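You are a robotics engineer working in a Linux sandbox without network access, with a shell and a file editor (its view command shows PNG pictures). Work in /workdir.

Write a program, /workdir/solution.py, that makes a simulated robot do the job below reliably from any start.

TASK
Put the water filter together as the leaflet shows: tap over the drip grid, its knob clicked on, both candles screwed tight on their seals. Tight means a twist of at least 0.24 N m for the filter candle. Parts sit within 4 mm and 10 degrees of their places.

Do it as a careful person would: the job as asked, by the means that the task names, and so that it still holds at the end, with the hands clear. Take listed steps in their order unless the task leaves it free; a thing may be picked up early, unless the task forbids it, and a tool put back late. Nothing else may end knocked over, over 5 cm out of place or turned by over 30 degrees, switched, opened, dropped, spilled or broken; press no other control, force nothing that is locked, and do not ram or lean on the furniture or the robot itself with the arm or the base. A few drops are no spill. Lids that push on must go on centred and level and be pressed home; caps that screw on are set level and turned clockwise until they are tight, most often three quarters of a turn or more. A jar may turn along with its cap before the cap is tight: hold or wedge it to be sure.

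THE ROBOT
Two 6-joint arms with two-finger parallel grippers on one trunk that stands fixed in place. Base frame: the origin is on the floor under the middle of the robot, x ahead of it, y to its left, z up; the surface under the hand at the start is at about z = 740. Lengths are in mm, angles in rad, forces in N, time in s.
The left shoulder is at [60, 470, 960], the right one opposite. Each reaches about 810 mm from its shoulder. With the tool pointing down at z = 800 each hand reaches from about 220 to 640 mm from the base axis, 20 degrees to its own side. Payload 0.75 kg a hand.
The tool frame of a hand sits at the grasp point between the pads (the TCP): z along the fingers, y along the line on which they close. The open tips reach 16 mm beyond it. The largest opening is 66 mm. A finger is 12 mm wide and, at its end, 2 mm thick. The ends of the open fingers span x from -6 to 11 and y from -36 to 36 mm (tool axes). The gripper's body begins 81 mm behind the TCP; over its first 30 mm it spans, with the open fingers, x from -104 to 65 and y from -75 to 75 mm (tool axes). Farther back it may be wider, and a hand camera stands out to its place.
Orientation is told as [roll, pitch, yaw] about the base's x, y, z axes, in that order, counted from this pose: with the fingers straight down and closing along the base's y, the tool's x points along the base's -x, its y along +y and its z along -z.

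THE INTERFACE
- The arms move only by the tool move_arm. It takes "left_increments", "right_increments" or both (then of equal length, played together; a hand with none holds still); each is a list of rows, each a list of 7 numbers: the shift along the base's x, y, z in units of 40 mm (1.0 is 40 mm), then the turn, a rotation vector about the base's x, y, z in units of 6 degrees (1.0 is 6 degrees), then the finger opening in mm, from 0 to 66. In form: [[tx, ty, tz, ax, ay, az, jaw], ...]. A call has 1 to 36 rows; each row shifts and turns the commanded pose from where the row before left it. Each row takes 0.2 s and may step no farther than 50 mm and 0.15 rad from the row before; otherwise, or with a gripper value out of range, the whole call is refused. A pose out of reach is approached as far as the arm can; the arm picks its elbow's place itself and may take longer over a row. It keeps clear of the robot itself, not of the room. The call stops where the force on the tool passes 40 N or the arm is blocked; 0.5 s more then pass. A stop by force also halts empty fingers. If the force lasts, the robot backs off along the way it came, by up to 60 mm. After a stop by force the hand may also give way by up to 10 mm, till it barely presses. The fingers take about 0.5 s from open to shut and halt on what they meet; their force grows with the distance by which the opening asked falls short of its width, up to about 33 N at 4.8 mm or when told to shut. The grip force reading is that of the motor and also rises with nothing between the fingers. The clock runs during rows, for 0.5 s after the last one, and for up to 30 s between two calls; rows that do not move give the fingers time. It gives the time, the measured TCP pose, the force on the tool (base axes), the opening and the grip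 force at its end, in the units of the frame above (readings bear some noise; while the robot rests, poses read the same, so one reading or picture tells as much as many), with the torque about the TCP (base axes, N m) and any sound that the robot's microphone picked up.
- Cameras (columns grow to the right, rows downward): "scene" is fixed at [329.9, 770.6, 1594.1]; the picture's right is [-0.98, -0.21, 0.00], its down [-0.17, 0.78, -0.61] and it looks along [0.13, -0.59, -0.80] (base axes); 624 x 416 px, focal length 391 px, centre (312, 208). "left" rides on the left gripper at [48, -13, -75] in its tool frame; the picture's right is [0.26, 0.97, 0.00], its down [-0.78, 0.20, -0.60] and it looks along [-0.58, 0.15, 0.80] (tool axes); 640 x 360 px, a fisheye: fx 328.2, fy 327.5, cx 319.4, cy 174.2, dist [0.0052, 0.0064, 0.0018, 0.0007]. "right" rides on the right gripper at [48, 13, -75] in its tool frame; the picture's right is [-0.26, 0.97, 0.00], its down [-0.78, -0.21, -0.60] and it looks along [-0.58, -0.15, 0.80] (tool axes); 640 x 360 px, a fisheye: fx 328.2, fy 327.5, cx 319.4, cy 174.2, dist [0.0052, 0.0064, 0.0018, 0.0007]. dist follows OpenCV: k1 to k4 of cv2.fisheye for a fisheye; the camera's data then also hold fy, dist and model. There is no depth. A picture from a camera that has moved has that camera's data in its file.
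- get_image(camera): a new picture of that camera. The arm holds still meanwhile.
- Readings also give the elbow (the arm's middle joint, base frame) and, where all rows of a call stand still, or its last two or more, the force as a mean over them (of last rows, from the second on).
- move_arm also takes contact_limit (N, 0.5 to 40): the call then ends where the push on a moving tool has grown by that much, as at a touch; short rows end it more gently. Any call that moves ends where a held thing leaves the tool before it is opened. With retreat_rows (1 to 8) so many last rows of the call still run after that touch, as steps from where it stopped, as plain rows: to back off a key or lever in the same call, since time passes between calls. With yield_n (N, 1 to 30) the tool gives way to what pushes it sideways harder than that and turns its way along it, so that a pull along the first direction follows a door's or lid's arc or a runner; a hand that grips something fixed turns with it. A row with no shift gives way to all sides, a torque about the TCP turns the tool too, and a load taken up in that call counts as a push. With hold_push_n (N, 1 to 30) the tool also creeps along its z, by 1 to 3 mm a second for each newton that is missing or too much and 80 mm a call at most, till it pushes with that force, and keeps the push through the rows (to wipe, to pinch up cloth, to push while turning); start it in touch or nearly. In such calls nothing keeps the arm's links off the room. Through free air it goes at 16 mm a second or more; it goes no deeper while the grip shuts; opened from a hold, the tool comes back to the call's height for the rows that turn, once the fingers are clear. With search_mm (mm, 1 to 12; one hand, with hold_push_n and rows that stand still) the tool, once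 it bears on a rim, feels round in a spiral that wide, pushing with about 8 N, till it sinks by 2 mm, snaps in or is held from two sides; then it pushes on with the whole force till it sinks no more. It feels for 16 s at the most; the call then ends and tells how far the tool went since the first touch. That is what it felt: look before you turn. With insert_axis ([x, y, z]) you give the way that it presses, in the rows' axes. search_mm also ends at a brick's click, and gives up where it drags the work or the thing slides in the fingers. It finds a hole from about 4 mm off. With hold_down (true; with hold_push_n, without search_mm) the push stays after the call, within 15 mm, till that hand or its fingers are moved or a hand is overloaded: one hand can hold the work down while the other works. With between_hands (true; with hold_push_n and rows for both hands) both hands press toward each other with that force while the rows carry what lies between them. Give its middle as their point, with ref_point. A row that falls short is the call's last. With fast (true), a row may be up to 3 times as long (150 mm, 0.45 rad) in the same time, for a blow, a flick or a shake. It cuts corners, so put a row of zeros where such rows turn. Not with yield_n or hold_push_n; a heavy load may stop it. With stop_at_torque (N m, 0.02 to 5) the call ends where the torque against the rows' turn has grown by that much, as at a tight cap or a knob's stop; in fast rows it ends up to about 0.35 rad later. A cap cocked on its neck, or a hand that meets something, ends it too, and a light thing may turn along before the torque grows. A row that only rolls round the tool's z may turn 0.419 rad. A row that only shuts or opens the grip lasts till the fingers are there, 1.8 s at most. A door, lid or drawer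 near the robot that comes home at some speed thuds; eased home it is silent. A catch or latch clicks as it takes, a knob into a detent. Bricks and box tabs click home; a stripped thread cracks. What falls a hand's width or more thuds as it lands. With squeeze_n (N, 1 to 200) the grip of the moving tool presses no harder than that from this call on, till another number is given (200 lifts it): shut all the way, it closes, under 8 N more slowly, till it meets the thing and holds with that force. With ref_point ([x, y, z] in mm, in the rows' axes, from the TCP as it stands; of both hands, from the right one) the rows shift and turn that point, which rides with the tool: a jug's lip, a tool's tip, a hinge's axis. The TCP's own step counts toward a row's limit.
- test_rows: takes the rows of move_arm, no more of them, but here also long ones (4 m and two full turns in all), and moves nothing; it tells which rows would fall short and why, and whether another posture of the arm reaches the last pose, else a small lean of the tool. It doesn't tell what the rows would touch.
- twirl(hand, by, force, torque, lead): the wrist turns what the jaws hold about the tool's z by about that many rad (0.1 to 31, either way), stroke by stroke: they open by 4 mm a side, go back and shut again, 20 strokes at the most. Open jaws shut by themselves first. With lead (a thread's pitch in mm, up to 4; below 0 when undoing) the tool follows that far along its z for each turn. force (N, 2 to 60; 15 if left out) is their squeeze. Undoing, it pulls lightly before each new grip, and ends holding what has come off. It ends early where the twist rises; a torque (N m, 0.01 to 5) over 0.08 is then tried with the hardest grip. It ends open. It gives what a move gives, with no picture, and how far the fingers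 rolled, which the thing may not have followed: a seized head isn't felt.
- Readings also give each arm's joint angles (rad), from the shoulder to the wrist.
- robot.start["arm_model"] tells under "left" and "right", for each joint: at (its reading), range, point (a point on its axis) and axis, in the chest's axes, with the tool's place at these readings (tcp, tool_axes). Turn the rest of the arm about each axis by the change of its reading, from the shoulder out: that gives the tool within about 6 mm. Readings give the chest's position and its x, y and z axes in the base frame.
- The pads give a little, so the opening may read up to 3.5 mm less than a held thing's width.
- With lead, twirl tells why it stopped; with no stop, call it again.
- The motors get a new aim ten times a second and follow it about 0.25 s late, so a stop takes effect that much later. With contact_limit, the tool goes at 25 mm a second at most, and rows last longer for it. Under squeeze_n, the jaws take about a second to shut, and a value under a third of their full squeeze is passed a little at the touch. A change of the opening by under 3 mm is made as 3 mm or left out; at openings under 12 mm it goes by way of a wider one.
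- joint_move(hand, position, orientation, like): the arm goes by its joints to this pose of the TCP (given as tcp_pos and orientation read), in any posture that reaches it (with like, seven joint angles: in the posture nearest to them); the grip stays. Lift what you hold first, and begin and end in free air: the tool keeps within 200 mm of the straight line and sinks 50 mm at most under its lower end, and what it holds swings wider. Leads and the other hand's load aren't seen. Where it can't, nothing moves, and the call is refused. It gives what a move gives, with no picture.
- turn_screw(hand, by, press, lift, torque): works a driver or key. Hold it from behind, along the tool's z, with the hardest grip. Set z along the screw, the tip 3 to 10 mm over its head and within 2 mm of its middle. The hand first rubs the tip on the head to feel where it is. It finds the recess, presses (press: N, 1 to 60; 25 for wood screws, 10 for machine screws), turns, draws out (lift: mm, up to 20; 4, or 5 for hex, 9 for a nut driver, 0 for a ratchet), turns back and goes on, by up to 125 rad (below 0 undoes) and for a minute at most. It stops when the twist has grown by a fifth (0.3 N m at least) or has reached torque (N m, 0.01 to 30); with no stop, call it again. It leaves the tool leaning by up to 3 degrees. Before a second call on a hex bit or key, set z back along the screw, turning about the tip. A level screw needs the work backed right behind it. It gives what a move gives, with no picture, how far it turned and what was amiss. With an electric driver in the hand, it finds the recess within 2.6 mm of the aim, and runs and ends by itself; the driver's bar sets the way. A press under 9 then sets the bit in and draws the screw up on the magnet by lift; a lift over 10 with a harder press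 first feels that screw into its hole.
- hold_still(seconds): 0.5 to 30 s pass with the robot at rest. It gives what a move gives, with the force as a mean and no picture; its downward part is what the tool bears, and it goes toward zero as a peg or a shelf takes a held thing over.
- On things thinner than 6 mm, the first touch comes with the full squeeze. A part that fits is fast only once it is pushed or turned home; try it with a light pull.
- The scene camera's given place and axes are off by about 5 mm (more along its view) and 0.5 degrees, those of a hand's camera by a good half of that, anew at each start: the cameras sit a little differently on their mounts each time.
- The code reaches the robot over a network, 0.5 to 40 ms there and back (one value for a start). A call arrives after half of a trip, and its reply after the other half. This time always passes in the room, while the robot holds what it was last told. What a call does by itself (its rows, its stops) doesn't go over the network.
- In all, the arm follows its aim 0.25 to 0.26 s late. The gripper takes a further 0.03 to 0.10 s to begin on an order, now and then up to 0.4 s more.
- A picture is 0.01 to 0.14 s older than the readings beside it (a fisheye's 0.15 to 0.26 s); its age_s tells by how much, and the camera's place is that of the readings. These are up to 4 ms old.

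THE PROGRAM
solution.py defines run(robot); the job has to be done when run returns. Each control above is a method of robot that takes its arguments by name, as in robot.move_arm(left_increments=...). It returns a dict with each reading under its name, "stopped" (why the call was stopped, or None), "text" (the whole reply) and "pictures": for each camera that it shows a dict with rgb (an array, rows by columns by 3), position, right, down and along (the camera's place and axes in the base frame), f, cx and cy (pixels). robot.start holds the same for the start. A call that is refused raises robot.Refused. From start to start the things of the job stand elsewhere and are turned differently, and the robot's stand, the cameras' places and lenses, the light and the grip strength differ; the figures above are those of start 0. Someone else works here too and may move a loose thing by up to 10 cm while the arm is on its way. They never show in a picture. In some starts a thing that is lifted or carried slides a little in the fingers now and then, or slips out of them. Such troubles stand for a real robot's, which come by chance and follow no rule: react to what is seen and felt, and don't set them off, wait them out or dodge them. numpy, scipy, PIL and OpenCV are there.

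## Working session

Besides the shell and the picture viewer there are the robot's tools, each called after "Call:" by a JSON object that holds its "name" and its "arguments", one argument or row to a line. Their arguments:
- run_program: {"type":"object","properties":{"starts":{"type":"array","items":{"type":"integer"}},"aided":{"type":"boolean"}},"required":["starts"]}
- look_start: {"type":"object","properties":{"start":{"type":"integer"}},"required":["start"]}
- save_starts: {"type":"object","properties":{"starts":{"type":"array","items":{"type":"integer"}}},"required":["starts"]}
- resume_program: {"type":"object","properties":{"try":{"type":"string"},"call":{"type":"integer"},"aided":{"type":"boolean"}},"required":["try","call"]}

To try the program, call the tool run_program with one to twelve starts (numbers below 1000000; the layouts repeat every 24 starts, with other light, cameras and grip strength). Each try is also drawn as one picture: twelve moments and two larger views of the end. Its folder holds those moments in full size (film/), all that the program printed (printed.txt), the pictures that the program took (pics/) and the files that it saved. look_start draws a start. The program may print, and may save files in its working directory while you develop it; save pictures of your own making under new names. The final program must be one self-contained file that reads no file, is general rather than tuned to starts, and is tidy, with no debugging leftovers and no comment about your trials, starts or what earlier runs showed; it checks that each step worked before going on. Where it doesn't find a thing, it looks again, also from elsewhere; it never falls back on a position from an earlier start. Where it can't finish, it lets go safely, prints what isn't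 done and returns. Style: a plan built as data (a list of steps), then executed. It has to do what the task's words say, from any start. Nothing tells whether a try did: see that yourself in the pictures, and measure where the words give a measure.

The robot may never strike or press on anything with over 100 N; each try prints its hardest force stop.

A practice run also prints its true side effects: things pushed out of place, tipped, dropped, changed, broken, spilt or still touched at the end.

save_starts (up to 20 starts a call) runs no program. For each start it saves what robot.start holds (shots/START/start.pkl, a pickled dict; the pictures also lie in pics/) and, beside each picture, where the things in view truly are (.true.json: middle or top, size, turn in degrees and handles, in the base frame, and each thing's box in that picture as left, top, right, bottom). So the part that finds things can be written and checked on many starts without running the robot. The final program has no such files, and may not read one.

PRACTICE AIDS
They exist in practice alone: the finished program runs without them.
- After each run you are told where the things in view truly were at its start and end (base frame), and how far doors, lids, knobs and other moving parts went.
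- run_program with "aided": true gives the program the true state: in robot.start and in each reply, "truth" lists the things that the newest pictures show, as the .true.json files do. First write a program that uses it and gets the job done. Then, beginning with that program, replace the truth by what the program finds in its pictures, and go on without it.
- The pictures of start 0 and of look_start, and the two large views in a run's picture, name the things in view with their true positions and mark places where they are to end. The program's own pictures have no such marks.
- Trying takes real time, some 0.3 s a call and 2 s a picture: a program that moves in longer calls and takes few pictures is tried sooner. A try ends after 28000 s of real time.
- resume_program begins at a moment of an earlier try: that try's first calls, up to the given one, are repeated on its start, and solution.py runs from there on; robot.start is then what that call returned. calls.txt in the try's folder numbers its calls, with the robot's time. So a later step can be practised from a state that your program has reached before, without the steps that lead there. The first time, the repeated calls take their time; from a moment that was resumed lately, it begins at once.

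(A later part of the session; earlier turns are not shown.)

```bash
cd /workdir; cat src/h_moves.py src/i_skills.py
```

```text
# ---------------------------------------------------------------- moving the hands

STRETCHED_ELBOW = 1.05
RESTS = {"left": Pose([206, 697, 1010], tool_axes(1.0)), "right": Pose([330, -470, 1010], tool_axes(0.0))}


class Mover:
    """Moves the tools to true poses."""

    def __init__(self, robot):
        self.robot = robot
        self.arms = {hand: Arm(robot, hand) for hand in SIDES}
        for hand, arm in self.arms.items():
            arm.partner = self.arms[other_than(hand)]
        self.world = World(robot, self.arms)
        self.space = Space(self.world)

    def follow(self, hand, path, wrench=None, learn=0.0):
        """Runs through a path, and pushes with the wrench at its end, if need be up to the force limit.

        The friction of a stretched elbow alone can read as that limit; the arm then goes on.
        """
        arm = self.arms[hand]
        for _ in range(3):
            stopped = arm.follow(path, wrench, learn)
            if not stopped or "force" in stopped and wrench is not None:
                return
            path = path[np.abs(np.array(path) - arm.q).max(1).argmin():]
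            if "force" not in stopped or min(q[2] for q in path[:5]) > STRETCHED_ELBOW:
                break
            arm.reset(arm.q)
        raise Trouble(f"the {hand} hand was {stopped}")

    def travel(self, hand, goal):
        step = 28 if self.world.held_by(hand) else 42
        path = [q for leg in self.space.route(hand, goal) for q in paced(hand, leg, step)]
        if path:
            self.follow(hand, path, learn=0.7)

    def slide(self, hand, goal, step=15.0, learn=0.7, wrench=None):
        path = [self.world.readings_for(hand, tool) for tool in line(self.world.pose(hand), goal)]
        self.follow(hand, paced(hand, [self.arms[hand].q] + path[1:], step), wrench, learn)

    def settle(self, hand, goal, tolerance=0.7, point=(0, 0, 10), tries=4):
        """Corrects the tool's pose until a point of it (tool frame) is that near its place."""
        for _ in range(tries):
            tool = self.world.pose(hand)
            miss = goal.out(point) - tool.out(point)
            if np.linalg.norm(miss * [1, 1, 0.5]) < tolerance and np.linalg.norm(tool.to(goal)[3:]) < 0.012:
                return
            self.slide(hand, goal)

    def rests(self, hand):
        return np.linalg.norm(self.world.pose(hand).p - RESTS[hand].p) < 40

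    def rest(self, hand):
        away = not self.rests(hand)
        if away:
            self.travel(hand, RESTS[hand])
        if away or not self.arms[hand].aim_known:
            self.arms[hand].reset(self.world.readings_for(hand, RESTS[hand]))

    def use(self, hand):
        """Gets the other hand out of this one's way."""
        self.rest(other_than(hand))

    def bear(self, hand, weight):
        part = self.world.held_by(hand)
        lever = self.world.pose(part).p - self.world.pose(hand).p if part else np.zeros(3)
        self.arms[hand].load = weight * np.r_[UP, np.cross(lever, UP)]


# ---------------------------------------------------------------- keeping the parts in sight

PARTS = ["stand", *SEATS]
LANDMARKS = ["stand", "dish", "lid"]
SURE_MATCH = 0.45
OUTLOOKS = {"left": [(340, 250), (590, 400), (330, 560)], "right": [(340, -20), (570, -170), (330, -360)]}
TABLE_TOP = Ground(0.0, (SEARCH_X > 225) & (SEARCH_X < 800) & (SEARCH_Y > -600) & (SEARCH_Y < 900))


def well_seen(part, seen):
    return seen.samples > 12 and seen.match > SURE_MATCH and (seen.aside > 14 or part not in FACING_KINDS)


def complain_of(missing):
    if missing:
        raise Trouble(f"the {' and the '.join(missing)} cannot be found")


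class Scout(Mover):
    """Finds the parts, and finds them again when they are not where they were."""

    def __init__(self, robot):
        super().__init__(robot)
        self.room = Room(self.world, self.space)
        self.doubted, self.missed, self.empty_places = set(), set(), []
        self.first_sight = self.chart("scene", View(robot.start["pictures"]["scene"], "scene"))

    def look(self, camera, view=None):
        """Corrects the belief by a new picture, and notes the parts that it fails to show."""
        seen = self.world.fit(view or self.world.take(camera))
        for part, sighting in seen.items():
            if sighting.samples > 20 and sighting.match < 0.2:
                self.doubted.add(part)
            elif sighting.samples > 10 and sighting.match > SURE_MATCH:
                self.doubted.discard(part)
        return seen

    def chart(self, camera, view=None):
        view = view or self.world.take(camera)
        self.look(camera, view)
        return Chart(view)

    def go_and_see(self, hand, point, distance=400.0, heading=None):
        """Turns a hand's camera on a point; tells whether that could be done."""
        tool = self.space.outlook(hand, np.array([*point, TABLE][:3], float), distance, heading)
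        if tool is not None:
            self.use(hand)
            self.arms[hand].jaw = 66.0
            self.travel(hand, tool)
        return tool is not None

    def seat_of(self, part):
        return self.world.pose(SEATS[part].on).out(SEATS[part].at)

    def inspect(self, part, hand, view=None):
        """Looks at a part, and if it is not seen in its seat, also higher up and cocked."""
        view = view or self.world.take(hand)
        seen = self.look(hand, view).get(part, UNSEEN)
        if seen.samples > 12 and seen.match < SURE_MATCH and part in self.room.loose():
            entry = SEATS[part].entry
            self.world.loosen(part, spread(3, entry / 3, min(0.15, 0.4 * entry / RADIUS[kind_of(part)]), 0.03))
            seen = self.look(hand, view).get(part, UNSEEN)
        return seen

    def study(self, part, hand):
        """Looks at a part of the filter from one place after another, until it is clear how it sits and faces."""
        kind, other = kind_of(part), other_than(hand)
        best = self.inspect(part, hand) if RADIUS[kind] < 50 else UNSEEN
        for eye, distance, heading in ((hand, 260, None), (hand, 320, np.pi), (other, 300, np.pi), (other, 330, None)):
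            pose = self.world.pose(part)
            middle = pose.out([EXTENT[kind] - RADIUS[kind], 0, 0.7 * HEIGHT[kind]])
            if not well_seen(part, best) and self.go_and_see(eye, middle, distance, heading and pose.yaw + heading):
                self.world.loosen_together(self.room.stack_on(part), spread(0, 0, 0, 0.04))
                best = max(best, self.inspect(part, eye), key=lambda seen: (well_seen(part, seen), seen.match))
        built_over = part in self.room.vessels()[:-1]
        if not built_over and best.match < (0.42 if part in self.room.loose() else 0.25):
            self.doubted.add(part)
            raise Trouble(f"the {part} is not to be seen in its place")

    def adopt(self, charts, parts, grounds=(TABLE_TOP,), least_aside=24):
        """Searches the pictures for these parts and notes those that are found; tells which are not."""
        world, missing, lifted = self.world, list(parts), self.room.came_from
        known = [(kind_of(p), world.pose(p)) for p in world.parts if p not in parts]
        fallen = [*lifted, *ON_ITS_SIDE] if lifted else []
        for find in search(charts, [kind_of(p) for p in parts], known, grounds, fallen):
            if find.kind in FACING_KINDS and find.aside < least_aside:
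                continue
            part = next(p for p in missing if kind_of(p) == find.kind)
            missing.remove(part)
            self.doubted.discard(part)
            if leans(find.pose) and part in fallen:
                world.put(part, find.pose, spread(4, 3, 0.03, 0.06))
            elif part not in world.parts or np.linalg.norm(world.pose(part).to(find.pose) * [1, 1, 0, 0, 0, 100]) > 8:
                world.put_down(part, find.pose, 4, find.floor)
        world.forget(missing)
        return missing

    def survey(self):
        """Looks over the table with all three cameras, measures how they sit, and finds every part."""
        for hand, arm in self.arms.items():
            arm.reset(joints_for(hand, RESTS[hand]))
        overview, charts = self.chart("scene"), []
        self.adopt([self.first_sight, overview], LANDMARKS, least_aside=0)
        self.world.loosen_together(self.world.parts, spread(12, 0, 0, 0.01))
        self.look("scene", overview.view)
        for hand, points in OUTLOOKS.items():
            measured = False
            for point in points:
                if self.go_and_see(hand, point):
                    view = self.world.take(hand)
                    measured = measured or self.world.measure_mount(hand, view)
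                    charts.append(self.chart(hand, view))
        charts.append(self.chart("scene"))
        self.room.table = table_from([chart.table_votes() for chart in charts])
        complain_of(self.seek(self.adopt(charts, PARTS), charts))

    def found_in_seat(self, part, hand, view):
        """Tries whether a picture shows a lost part in or on its seat."""
        world, seat = self.world, SEATS[part]
        if seat.on in self.room.vessels():
            place = Pose(self.seat_of(part), about_z(world.value[part].yaw)).up(seat.rest)
            world.put(part, place, spread(2.5, 2.5, 0.02, 0.06), on=seat.on)
            seen = self.inspect(part, hand, view)
            if seen.samples > 20 and seen.match > SURE_MATCH:
                self.study(part, hand)
                self.doubted.discard(part)
                return True
            world.forget([part])
        return False

    def rummage(self, part):
        """Looks whether a lost part has fallen into its seat, the topmost vessel or the tray; tells whether it has."""
        vessel, charts = self.room.vessels()[-1], []
        floor = self.room.floor_of(vessel)
        tray = self.seat_of("grid") + HEIGHT["grid"] * UP
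        grounds = [round_ground(middle, radius - RADIUS[kind_of(part)]) for middle, radius in ((floor, 94), (tray, 50))]
        point = (floor + tray) / 2 if part in ("grid", "knob") else floor
        for hand, heading in ((BUILDER, None), (other_than(BUILDER), None), (BUILDER, 0.0)):
            if self.go_and_see(hand, point + 30 * UP, 290, heading):
                charts.append(self.chart(hand))
                if self.found_in_seat(part, hand, charts[-1].view) or not self.adopt(charts, [part], grounds):
                    return True
        return False

    def grounds_for(self, parts):
        """The table and, if one of these parts may have fallen, the floors of the loose vessels and the lid's top.

        Places at which a close look has twice found nothing are left out.
        """
        grounds = [Ground(0.0, TABLE_TOP.cells & (SEARCH_X > self.room.table.front - 10))]
        if any(part in self.room.came_from for part in parts):
            grounds += [round_ground(self.room.floor_of(part), 88) for part in self.room.bearers()]
        empty = [(a, 12) for a, b in combinations(self.empty_places, 2) if np.linalg.norm(a - b) < 8]
        return [Ground(floor, cells & (gaps_to(CELLS, empty) > 0)) for floor, cells in grounds]

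    def seek(self, parts, charts=()):
        """Looks for lost parts near where they were, all over the table, and in the filter; tells which stay lost."""
        world, charts = self.world, list(charts)
        last = {p: world.pose(p).p[:2] for p in parts if p in world.parts}
        world.forget(parts)
        filter_discs = self.room.covered(["stand"] if "stand" in world.parts else [])
        over_filter = [p for p, point in last.items() if gaps_to(point, filter_discs) < 15]
        parts = [p for p in parts if not (p in over_filter and self.rummage(p))]
        nearer = lambda point: min(SIDES, key=lambda h: np.linalg.norm(shoulder_of(h)[:2] - point))
        stops = [(nearer(last[p]), last[p] - [40, 0], None) for p in parts if p in last]
        stops += [(hand, point, heading) for heading in (None, 1.2, -1.2) for hand in SIDES for point in OUTLOOKS[hand]]
        for hand, point, heading in stops:
            if parts and self.go_and_see(hand, point, 360, heading):
                charts = charts[-5:] + [self.chart(hand), self.chart("scene")]
                parts = self.adopt(charts, parts, self.grounds_for(parts))
        return [p for p in parts if not (filter_discs and p in world.value and self.rummage(p))]


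# ---------------------------------------------------------------- handling the parts

STAND_DRAG = 1.5
TUCKING_GAP = 23.0


def press(force):
    return np.r_[-force * UP, 0, 0, 0]


def pinched(kind, in_tool):
    """A part's pose in the tool once the pads have centred and squared it."""
    pinch = PINCHES[kind]
    point = in_tool.out([0, 0, pinch.height])
    point[1] -= np.sign(point[1]) * pinch.radius
    axis = in_tool.R[:, 2]
    square = turn(np.cross(axis, unit(axis * [1, 0, 1])))
    return Pose(square @ (in_tool.p - point) + point * [1, 0, 1], square @ in_tool.R)


class Handler(Scout):
    """Takes parts up and sets them down."""

    def unsettle(self):
        """Allows for the play in the stack after it was touched."""
        for base in self.room.vessels():
            self.world.loosen_together(self.room.stack_on(base), spread(0.7, 0, 0, 0.01))

    def confirm(self, hand, part):
        """Looks whether a part is still where it was."""
        if part in self.room.fitted:
            return self.look(hand)
        view, place = self.world.take(hand), self.world.pose(part).p[:2]
        for doubt in (3, 7):
            self.world.loosen_together(self.room.stack_on(part), spread(doubt, 0, 0, 0.03))
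            seen = self.look(hand, view).get(part, UNSEEN)
            if seen.samples < 10 or seen.match > 0.3:
                return
        self.doubted.add(part)
        self.empty_places.append(place)
        raise Trouble(f"the {part} is not where it was")

    def miss_nothing(self):
        """Makes sure that the loose parts stand where they did, before a hand works low among them."""
        self.look("scene")
        for part, holder in self.world.holder.items():
            if part in self.doubted - self.missed and part in self.room.loose() and not holder:
                self.missed.add(part)
                raise Trouble(f"the {part} is not where it was")

    def take_hold(self, part, grasp):
        world, hand, kind = self.world, grasp.hand, kind_of(part)
        arm, pinch = self.arms[hand], PINCHES[kind]
        over = pinch.inset + (RADIUS[kind] if toppled(world.pose(part)) else HEIGHT[kind] - pinch.height)
        tool = lambda height: tool_on(kind, world.pose(part), grasp).up(height)
        arm.jaw = gap_for(kind)
        self.travel(hand, drawn_in(hand, tool(over + 25)))
        self.confirm(hand, part)
        if part not in self.room.fitted:
            self.miss_nothing()
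        self.slide(hand, tool(over + 5))
        self.settle(hand, tool(over + 5), 1.5, tries=2)
        self.slide(hand, tool(0), step=7)
        self.settle(hand, tool(0), 1.3, tries=3)
        arm.grip(0, squeeze_n=pinch.squeeze)
        if not self.grips(hand, part):
            raise Trouble(f"the {hand} hand has missed the {part}")

    def grips(self, hand, part):
        width = self.arms[hand].width
        return width > 1.2 and abs(width - PINCHES[kind_of(part)].width) < 4.5

    def pick(self, part, grasp):
        world, hand, kind = self.world, grasp.hand, kind_of(part)
        self.take_hold(part, grasp)
        if world.pose(part).p[2] < TABLE + 3:
            self.room.came_from[part] = world.pose(part).p
        world.hold(part, hand, pinched(kind, world.pose(hand).inv() @ world.pose(part)))
        self.bear(hand, PINCHES[kind].weight)
        self.slide(hand, drawn_in(hand, world.pose(hand).up(22)), step=8, learn=0.3)
        self.see_held(hand, 1.0)

    def see_held(self, hand, doubt):
        """Measures how a part lies in the fingers."""
        part, view = self.world.held_by(hand), self.world.take(hand)
        swing = 0.04 if PINCHES[kind_of(part)].radius else 0.012
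        for scale in (doubt, 4.0) if self.grips(hand, part) else ():
            self.world.loosen(part, np.diag(np.square(scale * np.array([1.5, 0.3, 1.5, swing / 2, swing, swing]))))
            if self.look(hand, view).get(part, UNSEEN).match > 0.28:
                return
        raise Trouble(f"the {part} does not sit well in the {hand} hand")

    def tool_for(self, part, pose):
        return pose @ self.world.value[part].inv()

    def let_go(self, hand):
        world, arm, part = self.world, self.arms[hand], self.world.held_by(hand)
        arm.load = np.zeros(6)
        arm.relax(loose_for(kind_of(part)) if part else min(66.0, arm.width + 10))
        if part:
            world.put(part, world.pose(part), spread(1.5, 2.5, 0.02, 0.04), on=hand)

    def back_off(self, hand, height=45.0):
        self.slide(hand, drawn_in(hand, self.world.pose(hand).up(height)), step=10, learn=0.3)

    def set_down(self, part, target, wary=True):
        """Stands a held part on the table; if wary, only where nothing is seen or felt to be amiss."""
        world, hand = self.world, self.world.holder[part]
        self.travel(hand, drawn_in(hand, self.tool_for(part, target).up(18)))
        if wary:
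            self.see_held(hand, 1.0)
            self.miss_nothing()
        self.slide(hand, self.tool_for(part, target), step=5, learn=0, wrench=press(1.5))
        standing = world.pose(part)
        if wary and standing.p[2] > target.p[2] + 5 + RADIUS[kind_of(part)] / 25:
            raise Trouble(f"something is in the way of the {part}")
        self.let_go(hand)
        world.put_down(part, standing, 3)
        self.back_off(hand)
        self.confirm(hand, part)

    def carry(self, part, move):
        self.pick(part, move.grasp)
        self.set_down(part, move.target)

    def right(self, part):
        """Stands a part on the table if it leans, has toppled or lies on another.

        If its foot points the wrong way, it is first turned round. Out of reach in a loose vessel, it goes with that.
        """
        for _ in range(3):
            pose, space, borne = self.world.pose(part), self.space, self.room.is_borne(part)
            if toppled(pose):
                grasp = (space.grasp_of_toppled(part, pose, RIGHTING_SLANTS)
                         or space.grasp_of_toppled(part, pose, TURNING_SLANTS))
            else:
                grasp = (leans(pose) or borne) and space.best_move(part, pose, pose).grasp
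            if not grasp:
                if pose.tilt > LEVEL and not borne:
                    raise Trouble(f"the {part} lies where it cannot be taken")
                return
            self.use(grasp.hand)
            self.pick(part, grasp)
            self.set_down(part, self.room.spare_place(part))

    def offer(self, part, facing):
        """Brings a held part to just above its seat."""
        world, hand, entry = self.world, self.world.holder[part], SEATS[part].entry
        above = lambda height: self.tool_for(part, Pose(self.seat_of(part), facing).up(entry + height))
        self.travel(hand, drawn_in(hand, above(20)))
        self.see_held(hand, 1.0)
        if SEATS[part].on == "stand" and "stand" in self.doubted:
            if self.look("scene").get("stand", UNSEEN).match < 0.3:
                raise Trouble("the stand is not where it was")
            self.doubted.discard("stand")
        self.slide(hand, above(6), step=7)
        self.see_held(hand, 0.2)
        self.settle(hand, above(4), 0.7, world.value[part].p)

    def lower(self, part, facing):
        """Lets a held part down into its seat; a close fit goes down in small circles, so that it finds its way in."""
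        world, hand, seat = self.world, self.world.holder[part], SEATS[part]
        goal = self.tool_for(part, Pose(self.seat_of(part), facing).up(seat.drop))
        if seat.stir:
            helix = [goal.moved(seat.stir * min(3, k + 1, 25 - k) / 3 * level(k * np.pi / 4))
                     .up(np.interp(k, [0, 19], [seat.entry - seat.drop + 1, -2])) for k in range(26)]
            self.follow(hand, [world.readings_for(hand, tool) for tool in helix], wrench=press(seat.push))
        else:
            self.slide(hand, goal, step=4, learn=0, wrench=press(seat.push))
        self.unsettle()

    def tuck(self, part, hand):
        """Pushes a ring down its stud with the fingertips, for it may hang there."""
        tool = self.world.pose(hand)
        tips = lambda height: Pose(
            self.seat_of(part) + (HEIGHT[kind_of(part)] + height) * UP - tool.R @ [3.5, 0, 16], tool.R)
        self.slide(hand, tips(SEATS[part].entry + 4), step=8)
        self.arms[hand].grip(TUCKING_GAP)
        self.settle(hand, tips(SEATS[part].entry + 2), 1.2, tries=2)
        self.slide(hand, tips(0), step=4, learn=0, wrench=press(2))

    def push_down(self, hand, force):
        self.slide(hand, self.world.pose(hand), learn=0, wrench=press(force))

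    def misfit(self, part):
        """How far a part is beside and above its seat."""
        d = self.world.pose(part).p - self.seat_of(part)
        return np.hypot(d[0], d[1]), d[2]

    def drag(self, grasp, spot):
        """Pulls the stand over the table by its lip, with the grid in its tray."""
        world, hand = self.world, grasp.hand
        self.take_hold("stand", grasp)
        start, stand = world.pose(hand), world.pose("stand")
        way = np.r_[spot[:2] - stand.p[:2], 0]
        self.arms[hand].load = np.r_[STAND_DRAG * unit(way), 0, 0, 0]
        try:
            self.slide(hand, start.moved(way), step=14, learn=0)
        finally:
            self.let_go(hand)
            world.put_down("stand", world.pose(hand) @ start.inv() @ stand, 6)
            self.reckon_grid()
        self.back_off(hand)
        self.look(hand)

    def reckon_grid(self):
        if "grid" in self.room.fitted:
            self.world.put("grid", Pose(self.seat_of("grid")), spread(1, 0.3, 0.002, 0.01), on="stand")

    def take_rim(self, part, hand, side):
        """Pinches a fitted part's rim, as near the bearing side as there is room."""
        pose, space = self.world.pose(part), self.space
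        options = [(cost + 4 * lean ** 2 + 2 * wrap(grasp.bearing - side) ** 2, grasp, tool)
                   for lean in LEANS if lean <= PINCHES[part].lean
                   for cost, grasp, tool in stances(hand, part, pose, lean, 0, 35)]
        for _, grasp, tool in sorted(options, key=lambda o: o[0])[:60]:
            if (space.gap_to_other_arm(hand, [joints_for(hand, tool.up(h)) for h in (0, 40)]) > 0
                    and space.cramp(hand, part, tool, gap_for(part), None) < 3):
                return self.take_hold(part, grasp)
        raise Trouble(f"the {part} cannot be held by its rim")

    def twist(self, part, hand, angle):
        """Turns a fitted vessel in its seat, by its rim, and bears some of its weight meanwhile."""
        world, stack = self.world, self.room.stack_on(part)
        self.use(hand)
        self.take_rim(part, hand, bearing(shoulder_of(hand) - world.pose(part).p))
        axis, tool = Pose(world.pose(part).p), world.pose(hand)
        turned = lambda a: axis @ Pose(R=about_z(a)) @ axis.inv()
        goal, weight = turned(angle) @ tool, sum(PINCHES[kind_of(p)].weight for p in stack)
        self.slide(hand, goal, step=3, learn=0, wrench=weight * np.r_[0.3 * unit(goal.p - tool.p) + 0.3 * UP, 0, 0, 0])
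        done = bearing(axis.into(world.pose(hand).p)) - bearing(axis.into(tool.p))
        for p in stack:
            world.value[p] = turned(wrap(done)) @ world.value[p]
        world.loosen_together(stack, spread(0, 0, 0, 0.03))
        self.let_go(hand)
        self.back_off(hand)
        self.unsettle()
        self.look(hand)
```

```bash
cd /workdir; cat dev/ov.py dev/harness.py dev/x3.py; cat src/g_room.py | sed -n 1,80p; ls -d runs/* tries/* 2>/dev/null | tail -60
```

```text
# ov.py run n [n...]: overlay of the belief after fitting on snapshot n
exec(open('/workdir/dev/common.py').read())
class A: pass
def world_of(run,n):
    d=pickle.load(open(f'/workdir/runs/{run}/snap/{n}.pkl','rb')); W=World.__new__(World)
    W.value={k:(Pose(v[1],v[2]) if isinstance(v,tuple) else v) for k,v in d['value'].items()}; W.index=d['index']; W.cov=d['cov']; W.holder=d['holder']; W.arms={}
    for h,(q,s,w) in d['arms'].items(): a=A(); a.q,a.sense,a.width,a.hand,a.travelled=q,s,w,h,0; W.arms[h]=a
    v=View(d['pic']); v.camera=d['camera']; return W,v,d
if __name__=='__main__':
    ims=[]
    for n in sys.argv[2:]:
        raw=n.endswith('r'); n=n.rstrip('r')
        W,v,d=world_of(sys.argv[1],n); seen=W.fit(v)
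        print(n,{p:(round(s.samples),round(s.match,2)) for p,s in seen.items()})
        im=overlay(v,[] if raw else [(SHAPES[kind_of(p)],W.pose(p)) for p in W.parts],s=1.5,gain=1.4); im=cv2.resize(im,(960,540)); cv2.putText(im,n,(5,20),0,0.7,(0,255,255),2); ims.append(im)
    if len(ims)%2 and len(ims)>1: ims.append(0*ims[0])
    cv2.imwrite('/tmp/ov.png',ims[0] if len(ims)==1 else np.vstack([np.hstack(ims[i:i+2]) for i in range(0,len(ims),2)]))


# ======== dev harness
import pickle, time, os, traceback
exec(open('/workdir/dev/util.py').read())
LOG=open('dev.txt','w'); T0=time.time(); LOG.write(time.ctime()+' cpus %d\n'%os.cpu_count())
def log(*a):
    LOG.write(f'{time.time()-T0:4.0f} #{Rec.n} '+' '.join(str(x) for x in a)+'\n'); LOG.flush()
class Rec:
    n=0; truth=None
    def __init__(s,r): s.r=r; s.start=r.start; s.Refused=r.Refused; s.calls=[]; Rec.truth=r.start.get('truth'); Rec.pic=r.start.get('pictures',{}).get('scene')
    def __getattr__(s,name):
        def f(**k):
            o=getattr(s.r,name)(**k); Rec.n+=1; Rec.last=o
            if name=='get_image': Rec.truth=o.get('truth'); Rec.pic=o['pictures'][k['camera']]
            s.calls.append((name,k,{a:b for a,b in o.items() if a not in('pictures','truth')}))
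            extra=[l for l in o.get('text','').split('\n') if not l.startswith(('stops so far','left_','right_','clock','chest','left joints','right joints')) and l.strip()] if name!='get_image' else []
            if extra: log('   TEXT',name,' | '.join(extra)[:400])
            return o
        return f
NF=[0]
_fit=World.fit
def fit(self,view,parts=None):
    NF[0]+=1; before={p:self.pose(p) for p in self.parts}; c0=self.frame(view.camera)[0]; v0=dict(self.value)
    snap=dict(value=dict(self.value),index=dict(self.index),cov=self.cov.astype(np.float64),holder=dict(self.holder),arms={h:(a.q,a.sense,a.width) for h,a in self.arms.items()},pic=Rec.pic,camera=view.camera,parts=parts,truth=Rec.truth)
    enc=lambda v:('P',v.p,v.R) if isinstance(v,Pose) else v
    snap['value']={k:enc(v) for k,v in snap['value'].items()}
    os.makedirs('snap',exist_ok=True); pickle.dump(snap,open(f'snap/{NF[0]}.pkl','wb'))
    seen=_fit(self,view); d=c0.to(view.pose); tr=truth_things(Rec.truth or []); out=[]
    for p,x in seen.items():
        P=self.pose(p); e=''; c=[t for k,t in tr if k==kind_of(p)]
        if c:
            t=min(c,key=lambda t:np.linalg.norm(t.p-P.p)); h=HEIGHT[kind_of(p)]/2; ee=P.out([0,0,h])-t.out([0,0,h]); e=' e%.1f,%.1f,%.1f'%tuple(ee)
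            if p in('stand','tap tank'): e+=' y%.1f'%np.degrees(wrap(P.yaw-t.yaw))
            if t.true_tilt or P.tilt>0.015: e+=' t%.1f/%d'%(np.degrees(P.tilt),t.true_tilt)
        mv=np.linalg.norm(v0[p].p-self.value[p].p)
        if self.holder[p] or mv>0.4 or (x.match<0.4 and x.samples>15) or P.p[2]>745 or p=='stand': out.append(f"{p}{'*' if self.holder[p] else ''}:{x.samples:.0f}/{x.match:.2f}{f'/a{x.aside:.0f}' if x.aside else ''} m{mv:.1f}{e}")
    log(f'  look{NF[0]}',view.camera[0],np.round(d[:3],1),np.round(d[3:]*1e3),'; '.join(out))
    return seen
World.fit=fit
_follow=Arm.follow
def follow(self,path,wrench=None,learn=0):
    r=_follow(self,path,wrench,learn); a=chain(self.hand,path[-1]).tool; d=a.to(chain(self.hand,self.q).tool)
    log('  mv',self.hand[0],len(path),np.round(a.p).astype(int),'err',np.round(d[:3],1),np.round((self.q-path[-1])*1e3).astype(int),'F',np.round(self.force).astype(int),'w',self.width,'push' if wrench is not None else '',r[:70])
    return r
Arm.follow=follow
def traced(cls,*names):
    for n in names:
        def w(f,n=n):
            def g(self,*a,**k):
                log(n.upper(),*[(np.round(x.p).astype(int) if isinstance(x,Pose) else x) for x in a]); return f(self,*a,**k)
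            return g
        if hasattr(cls,n): setattr(cls,n,w(getattr(cls,n)))
def seed_truth(W,truth):
    T={}
    for k,p in truth_things(truth):
        n=k if k not in('seal','candle') else k+(' 2' if k+' 1' in T else ' 1'); T[n]=p; W.put_down(n,p,1.0)
def enc(v):
    if isinstance(v,Pose): return {'__P':(v.p,v.R)}
    if isinstance(v,dict): return {k:enc(x) for k,x in v.items()}
    if isinstance(v,list): return [enc(x) for x in v]
    return v
def dec(v):
    if isinstance(v,dict): return Pose(*v['__P']) if '__P' in v else {k:dec(x) for k,x in v.items()}
    if isinstance(v,list): return [dec(x) for x in v]
    return v
SKIP=('first_sight','robot','arms','world','space','room','partner')
def save_state(s,tag=''):
    os.makedirs('state',exist_ok=True); f=lambda o:enc({k:v for k,v in o.__dict__.items() if k not in SKIP})
    pickle.dump(dict(job=f(s),world=f(s.world),arms={h:f(a) for h,a in s.arms.items()},nf=NF[0],room={k:(tuple(v) if k=='table' else v) for k,v in f(s.room).items()}),open(f'state/{Rec.n}.pkl','wb')); log('=== STATE',Rec.n,tag)
def load_state(cls,r,run,call):
    d=pickle.load(open(f'/workdir/runs/{run}/state/{call}.pkl','rb')); s=cls.__new__(cls); s.__dict__.update(dec(d['job'])); s.robot=r; s.arms={}; s.__dict__.setdefault('empty_places',[])
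    for h,a in d['arms'].items(): A=Arm.__new__(Arm); A.__dict__.update(dec(a)); A.robot=r; s.arms[h]=A
    for h,A in s.arms.items(): A.partner=s.arms[other_than(h)]; A.__dict__.setdefault('aim_known',True)
    W=World.__new__(World); W.__dict__.update(dec(d['world'])); W.robot=r; W.arms=s.arms; s.world=W; s.space=Space(W); s.room=Room(W,s.space); s.room.__dict__.update(dec(d['room'])); s.room.table=Table(*s.room.table); Rec.n=call; NF[0]=d['nf']
    return s
def tr_dump(*kinds):
    for t in Rec.truth or []:
        if NAMES.get(t['name']) in kinds: log('   TRUE',t['name'],t['centre'],t['yaw'],t['tilt'],t['foot_top_z'])

_search=search
def search(charts,wanted,known,allowed,fallen):
    t=time.time(); F=_search(charts,wanted,known,allowed,fallen); log('SEARCH',[round(g.floor) for g in allowed],len(charts),f'{time.time()-t:.0f}s',wanted if len(wanted)<5 else '','; '.join(f'{f.kind} {f.score:.2f} {f.pose.p[:2].round()} {f.pose.yaw:.2f} a{f.aside:.0f} tilt {f.pose.tilt:.2f}' for f in F)); return F
traced(Job,'pick','insert','lower','leave','drag','set_down','take_rim','twist','tighten','empty_hands','stand_down','rummage','study','found_in_seat')
_seek=Job.seek
def seek(s,parts,charts=()):
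    if parts: log('SEEK',parts); tr_dump(*[kind_of(p) for p in parts])
    return _seek(s,parts,charts)
Job.seek=seek
_fault=Job.fault
def fault(s,part):
    f=_fault(s,part); P=s.world.pose(part)
    if f<8: log('FAULT',part,'%.2f'%f,np.round(s.misfit(part),1),'tilt %.3f'%P.tilt,'yaw %.1f'%np.degrees(wrap(P.yaw-s.world.pose('stand').yaw))); tr_dump(kind_of(part),kind_of(SEATS[part].on))
    return f
Job.fault=fault
_lower=Job.lower
def lower(s,part,facing):
    log('offered',np.round(s.misfit(part),1)); _lower(s,part,facing); log('lowered',np.round(s.misfit(part),1))
Job.lower=lower
_roll=Arm.roll
def roll(s,a):
    r=_roll(s,a); log('  roll %.2f q6 %.3f lag %.0f T'%(a,s.q[5],1000*(joints_for(s.hand,s.aim)[5]-s.q[5])),s.torque,s.reading.p,s.width,r); return r
Arm.roll=roll
_print=print
def print(*a): log('PRINT',*a); _print(*a)
def go(s,first=0,last=99):
    try:
        for k,step in list(enumerate(PLAN))[first:last]:
            log('STEP',k,step.text,'clock',Rec.last['clock'] if Rec.n and hasattr(Rec,'last') and 'clock' in Rec.last else '')
            if s.carry_out(step): s.stand_down(); print('Not done from',step.text); break
            save_state(s,f'before step {k+1}')
            if k==0: log('table',s.room.table)
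        s.world.take('scene'); tr_dump(*SHAPES)
    except Exception: log(traceback.format_exc()); _print('CRASH')


# ---------------------------------------------------------------- room on the table

# on: the part that takes it. at: its foot in that part's frame. entry: how far above its seat the two first meet.
# drop: how far above its seat it is let go. push: with which it is seated (N). stir: the radius of the circles in
# which it feels its way in. lean: the most that the fingers may lean there. yaws: the ways it may face, counted from
# the tray (None: any). rest: how far above its seat it stays until it is screwed down.
Seat = namedtuple("Seat", "on at entry drop push stir lean yaws rest", defaults=(None, 0.0))
SEATS = {
    "grid": Seat("stand", (TAP, 0, 5.8), 9, 3, 0.0, 2.0, 0.4),
    "tap tank": Seat("stand", (0, 0, 61.8), 10, 0, 2.0, 3.0, 0.7, (0,)),
    "knob": Seat("tap tank", (TAP, 0, 48.0), 10, 0, 1.5, 2.5, 0.4),
    "cage": Seat("tap tank", (0, 0, 11.8), 22, 1, 0.0, 0, 0.3),
    "dish": Seat("tap tank", (0, 0, 110.0), 8, 0, 2.0, 4.0, 0.7),
    "cartridge": Seat("dish", (0, 0, -28.0), 44, 9, 0.5, 1.8, 0.7),
    "candle tank": Seat("dish", (0, 0, 23.5), 8, 0, 2.0, 4.0, 0.6, (-np.pi / 2, np.pi / 2)),
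    "seal 1": Seat("candle tank", (STUD, 0, 11.7), 30, 14, 0.0, 0, 0.2),
    "seal 2": Seat("candle tank", (-STUD, 0, 11.7), 30, 14, 0.0, 0, 0.2),
    "candle 1": Seat("candle tank", (STUD, 0, 21.0), 21, 9.2, 3.0, 0, 0.2, rest=9.2),
    "candle 2": Seat("candle tank", (-STUD, 0, 21.0), 21, 9.2, 3.0, 0, 0.2, rest=9.2),
    "lid": Seat("candle tank", (0, 0, 85.2), 10, 0, 2.0, 4.0, 0.4),
}
FLOORS = {"stand": 59.0, "tap tank": 4.0, "dish": 5.0, "candle tank": 11.0, "lid": 18.5}
BUILDER = "right"
BUILDING_REACH = 462.0
FARTHEST_PLACE = 690.0
HANDY = 6.0


class Room:
    """Plans where things must stand so that the stand can be drawn within reach of both hands and built upon."""

    def __init__(self, world, space):
        self.world, self.space, self.table = world, space, None
        self.fitted, self.drawn, self.came_from = [], False, {}

    def loose(self):
        return [part for part in SEATS if part not in self.fitted]

    def vessels(self):
        """The stand and the vessels that are stacked on it, from the bottom up."""
        return [part for part in FLOORS if part == "stand" or part in self.fitted]

    def floor_of(self, vessel):
        return self.world.pose(vessel).out(FLOORS[vessel] * UP)

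    def bearers(self):
        """The loose parts on or in which a small one may come to lie."""
        return [part for part in self.loose() if part in FLOORS and part in self.world.parts]

    def is_borne(self, part):
        return part not in FLOORS and gaps_to(self.world.pose(part).p[:2], self.covered(self.bearers())) < 0

    def stack_on(self, base):
        """A part with all that has been fitted on it."""
        return [base] + [p for part in self.fitted if SEATS[part].on == base for p in self.stack_on(part)]

    def work_spot(self):
        """Where the stand is well on the table, and the top of the finished filter is within the builder's reach."""
        stand, shoulder = self.world.pose("stand"), shoulder_of(BUILDER)
        x = np.clip(self.table.front + 88, 375, 420)
        y = shoulder[1] - SIDES[BUILDER] * np.sqrt(BUILDING_REACH ** 2 - (x - shoulder[0]) ** 2)
        return stand if self.drawn else Pose([x, y, TABLE], stand.R)

    def next_pull(self):
        """A pinch at the leading point of the stand's lip, and how far towards the work spot that hand can draw it."""
        stand = self.world.pose("stand")
        way = self.work_spot().p - stand.p
        grasps = [Grasp(hand, bearing(way), side, lean) for hand, side, lean in product(SIDES, (-1, 1), LEANS)]
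        for share in (1.0, 0.85, 0.7, 0.5, 0.3):
            ends = [end.up(z) for end in (stand, stand.moved(share * way)) for z in (0, 30)]
            cost, grasp = min((max(effort(g.hand, tool_on("stand", end, g)) for end in ends) + 4 * g.lean ** 2, g)
                              for g in grasps)
            if cost < HANDY - 1.5:
                return grasp, ends[-1].p
        raise Trouble("the stand is out of reach")

    def lane(self):
        """The discs that the stand and its tray will pass over, with their margins."""
runs/035_start316
runs/036_start1000
runs/036_start1001
runs/036_start1002
runs/036_start1003
runs/036_start1004
runs/036_start1005
runs/036_start1006
runs/036_start1007
runs/036_start1008
runs/036_start1009
runs/036_start1010
runs/036_start1011
runs/037_start2020
runs/037_start2021
runs/037_start2022
runs/037_start2023
runs/037_start2024
runs/037_start2025
runs/037_start2026
runs/037_start2027
runs/037_start2028
runs/037_start2029
runs/037_start2030
runs/037_start2031
runs/038_start2027
runs/039_start2027
runs/040_start2027
runs/041_start3000
runs/041_start3001
runs/041_start3002
runs/041_start3003
runs/041_start3004
runs/041_start3005
runs/041_start3006
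runs/041_start3007
runs/041_start3008
runs/041_start3009
runs/041_start3010
runs/041_start3011
runs/042_start3007
runs/043_start3001
runs/044_start3007
runs/045_start3001
runs/046_start3001
runs/047_start3001
runs/048_start4008
runs/048_start4009
runs/048_start4010
runs/048_start4011
runs/048_start4012
runs/048_start4013
runs/048_start4014
runs/048_start4015
runs/048_start4016
runs/048_start4017
runs/048_start4018
runs/048_start4019
runs/049_start4009
runs/049_start4010
```

```bash
cd /workdir; cat dev/common.py; cat dev/util.py | head -40; ls runs/037_start2020 runs/041_start3000 runs/049_start4009; grep -n "STEP\|STUDY tap\|TWIST" runs/049_start4009/dev.txt | head -60; nproc
```

```text
import pickle,glob,sys,os,json,time
for f in sorted(glob.glob('/workdir/src/[a-z]_*.py')): exec(compile(open(f).read(),f,'exec'))
exec(open('/workdir/dev/util.py').read())
np.set_printoptions(suppress=True,linewidth=220,precision=2)
NAMES={'filter stand':'stand','drip grid':'grid','tap tank':'tap tank','stone cage':'cage','middle dish':'dish','carbon cartridge':'cartridge','candle tank':'candle tank','filter lid':'lid','rubber seal':'seal','tap knob':'knob','filter candle':'candle'}
def truth_things(tr):
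    out=[]
    for t in tr:
        if t['name'] not in NAMES: continue
        k=NAMES[t['name']]; y=np.radians(t['yaw']); p=np.array(t['centre'],float); p[2]-=t['size'][2]/2
        if not t['tilt']: p[2]=t['foot_top_z'][0]
        if k in('stand','tap tank'):
            y-=np.pi/2; p-=level(y)*(34 if k=='stand' else 26)
        P=Pose(p,about_z(y)); P.true_tilt=t['tilt']; out.append((k,P))
    return out
def shot_truth(s):
    tr={}
    for f in glob.glob(f'/workdir/shots/{s}/pics/*.true.json'):
        for t in json.load(open(f))['things']: tr[tuple(t['centre'])]=t
    return truth_things(tr.values())
def overlay(v,bodies,s=1.5,gain=1.2):
    im=np.clip(cv2.resize(v.rgb[:,:,::-1],None,fx=s,fy=s,interpolation=cv2.INTER_CUBIC)*gain,0,255).astype(np.uint8)
    for c in cv2.findContours(v.free.copy(),cv2.RETR_LIST,cv2.CHAIN_APPROX_NONE)[0]: cv2.polylines(im,[(c*s).astype(np.int32)],True,(255,0,255),1)
    for k in range(len(bodies)):
        e=edges_of(v,bodies,k)
        if not len(e.uv): continue
        r,w=likeliest(*peaks(v,e,3),0*e.uv[:,0],0.8)
        for (a,b),ww in zip(e.uv,w): cv2.circle(im,(int(round((a+.5)*s-.5)),int(round((b+.5)*s-.5))),1,(0,255,0) if ww>0.5 else (0,0,255),-1)
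    return im
runs/037_start2020:
calls.txt
dev.txt
film
film.png
pics
printed.txt
snap
solution.py
state

runs/041_start3000:
calls.txt
dev.txt
film
film.png
pics
printed.txt
snap
solution.py
state

runs/049_start4009:
calls.txt
dev.txt
film
film.png
pics
printed.txt
snap
solution.py
state
3:   0 #0 STEP 0 find the parts clock 
24:  90 #18 STEP 1 lay the drip grid in the tray clock 
58: 148 #42 STEP 2 draw the stand within reach of both hands clock 
192: 473 #183 STEP 3 set the tap tank on the stand, its tap over the grid clock 
220: 516 #205 STUDY tap tank left
227: 520 #207 STEP 4 see that the tap is over the grid clock 
229: 522 #208 STUDY tap tank right
234: 531 #212 STEP 5 click the knob on the tap clock 
271: 612 #244 STEP 6 turn the tap true over the grid clock 
273: 614 #245 STUDY tap tank right
284: 643 #258 TWIST tap tank right 0.050686865325327624
294: 663 #269 STUDY tap tank right
304: 687 #279 TWIST tap tank right -0.0865103032755341
314: 707 #290 STUDY tap tank right
324: 732 #300 TWIST tap tank right 0.10512952287283683
334: 751 #311 STUDY tap tank right
345: 776 #321 STEP 7 set the stone cage in the tap tank clock 
380: 824 #346 STEP 8 set the middle dish on the tap tank clock 
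415: 882 #371 STEP 9 hang the cartridge in the dish clock 
446: 930 #392 STEP 10 set the candle tank on the dish clock 
479: 980 #414 STEP 11 put a seal on the first stud clock 
516:1037 #440 STEP 12 put a seal on the second stud clock 
550:1090 #464 STEP 13 set a candle on the first stud clock 
580:1140 #482 STEP 14 screw the first candle tight clock 
630:1282 #537 STEP 15 set a candle on the second stud clock 
665:1331 #560 STEP 16 screw the second candle tight clock 
714:1490 #614 STEP 17 turn the candle tank true clock 
716:1493 #615 STUDY tap tank right
727:1526 #625 STEP 18 put the lid on clock 
759:1593 #646 STEP 19 take the hands away clock 
2
```

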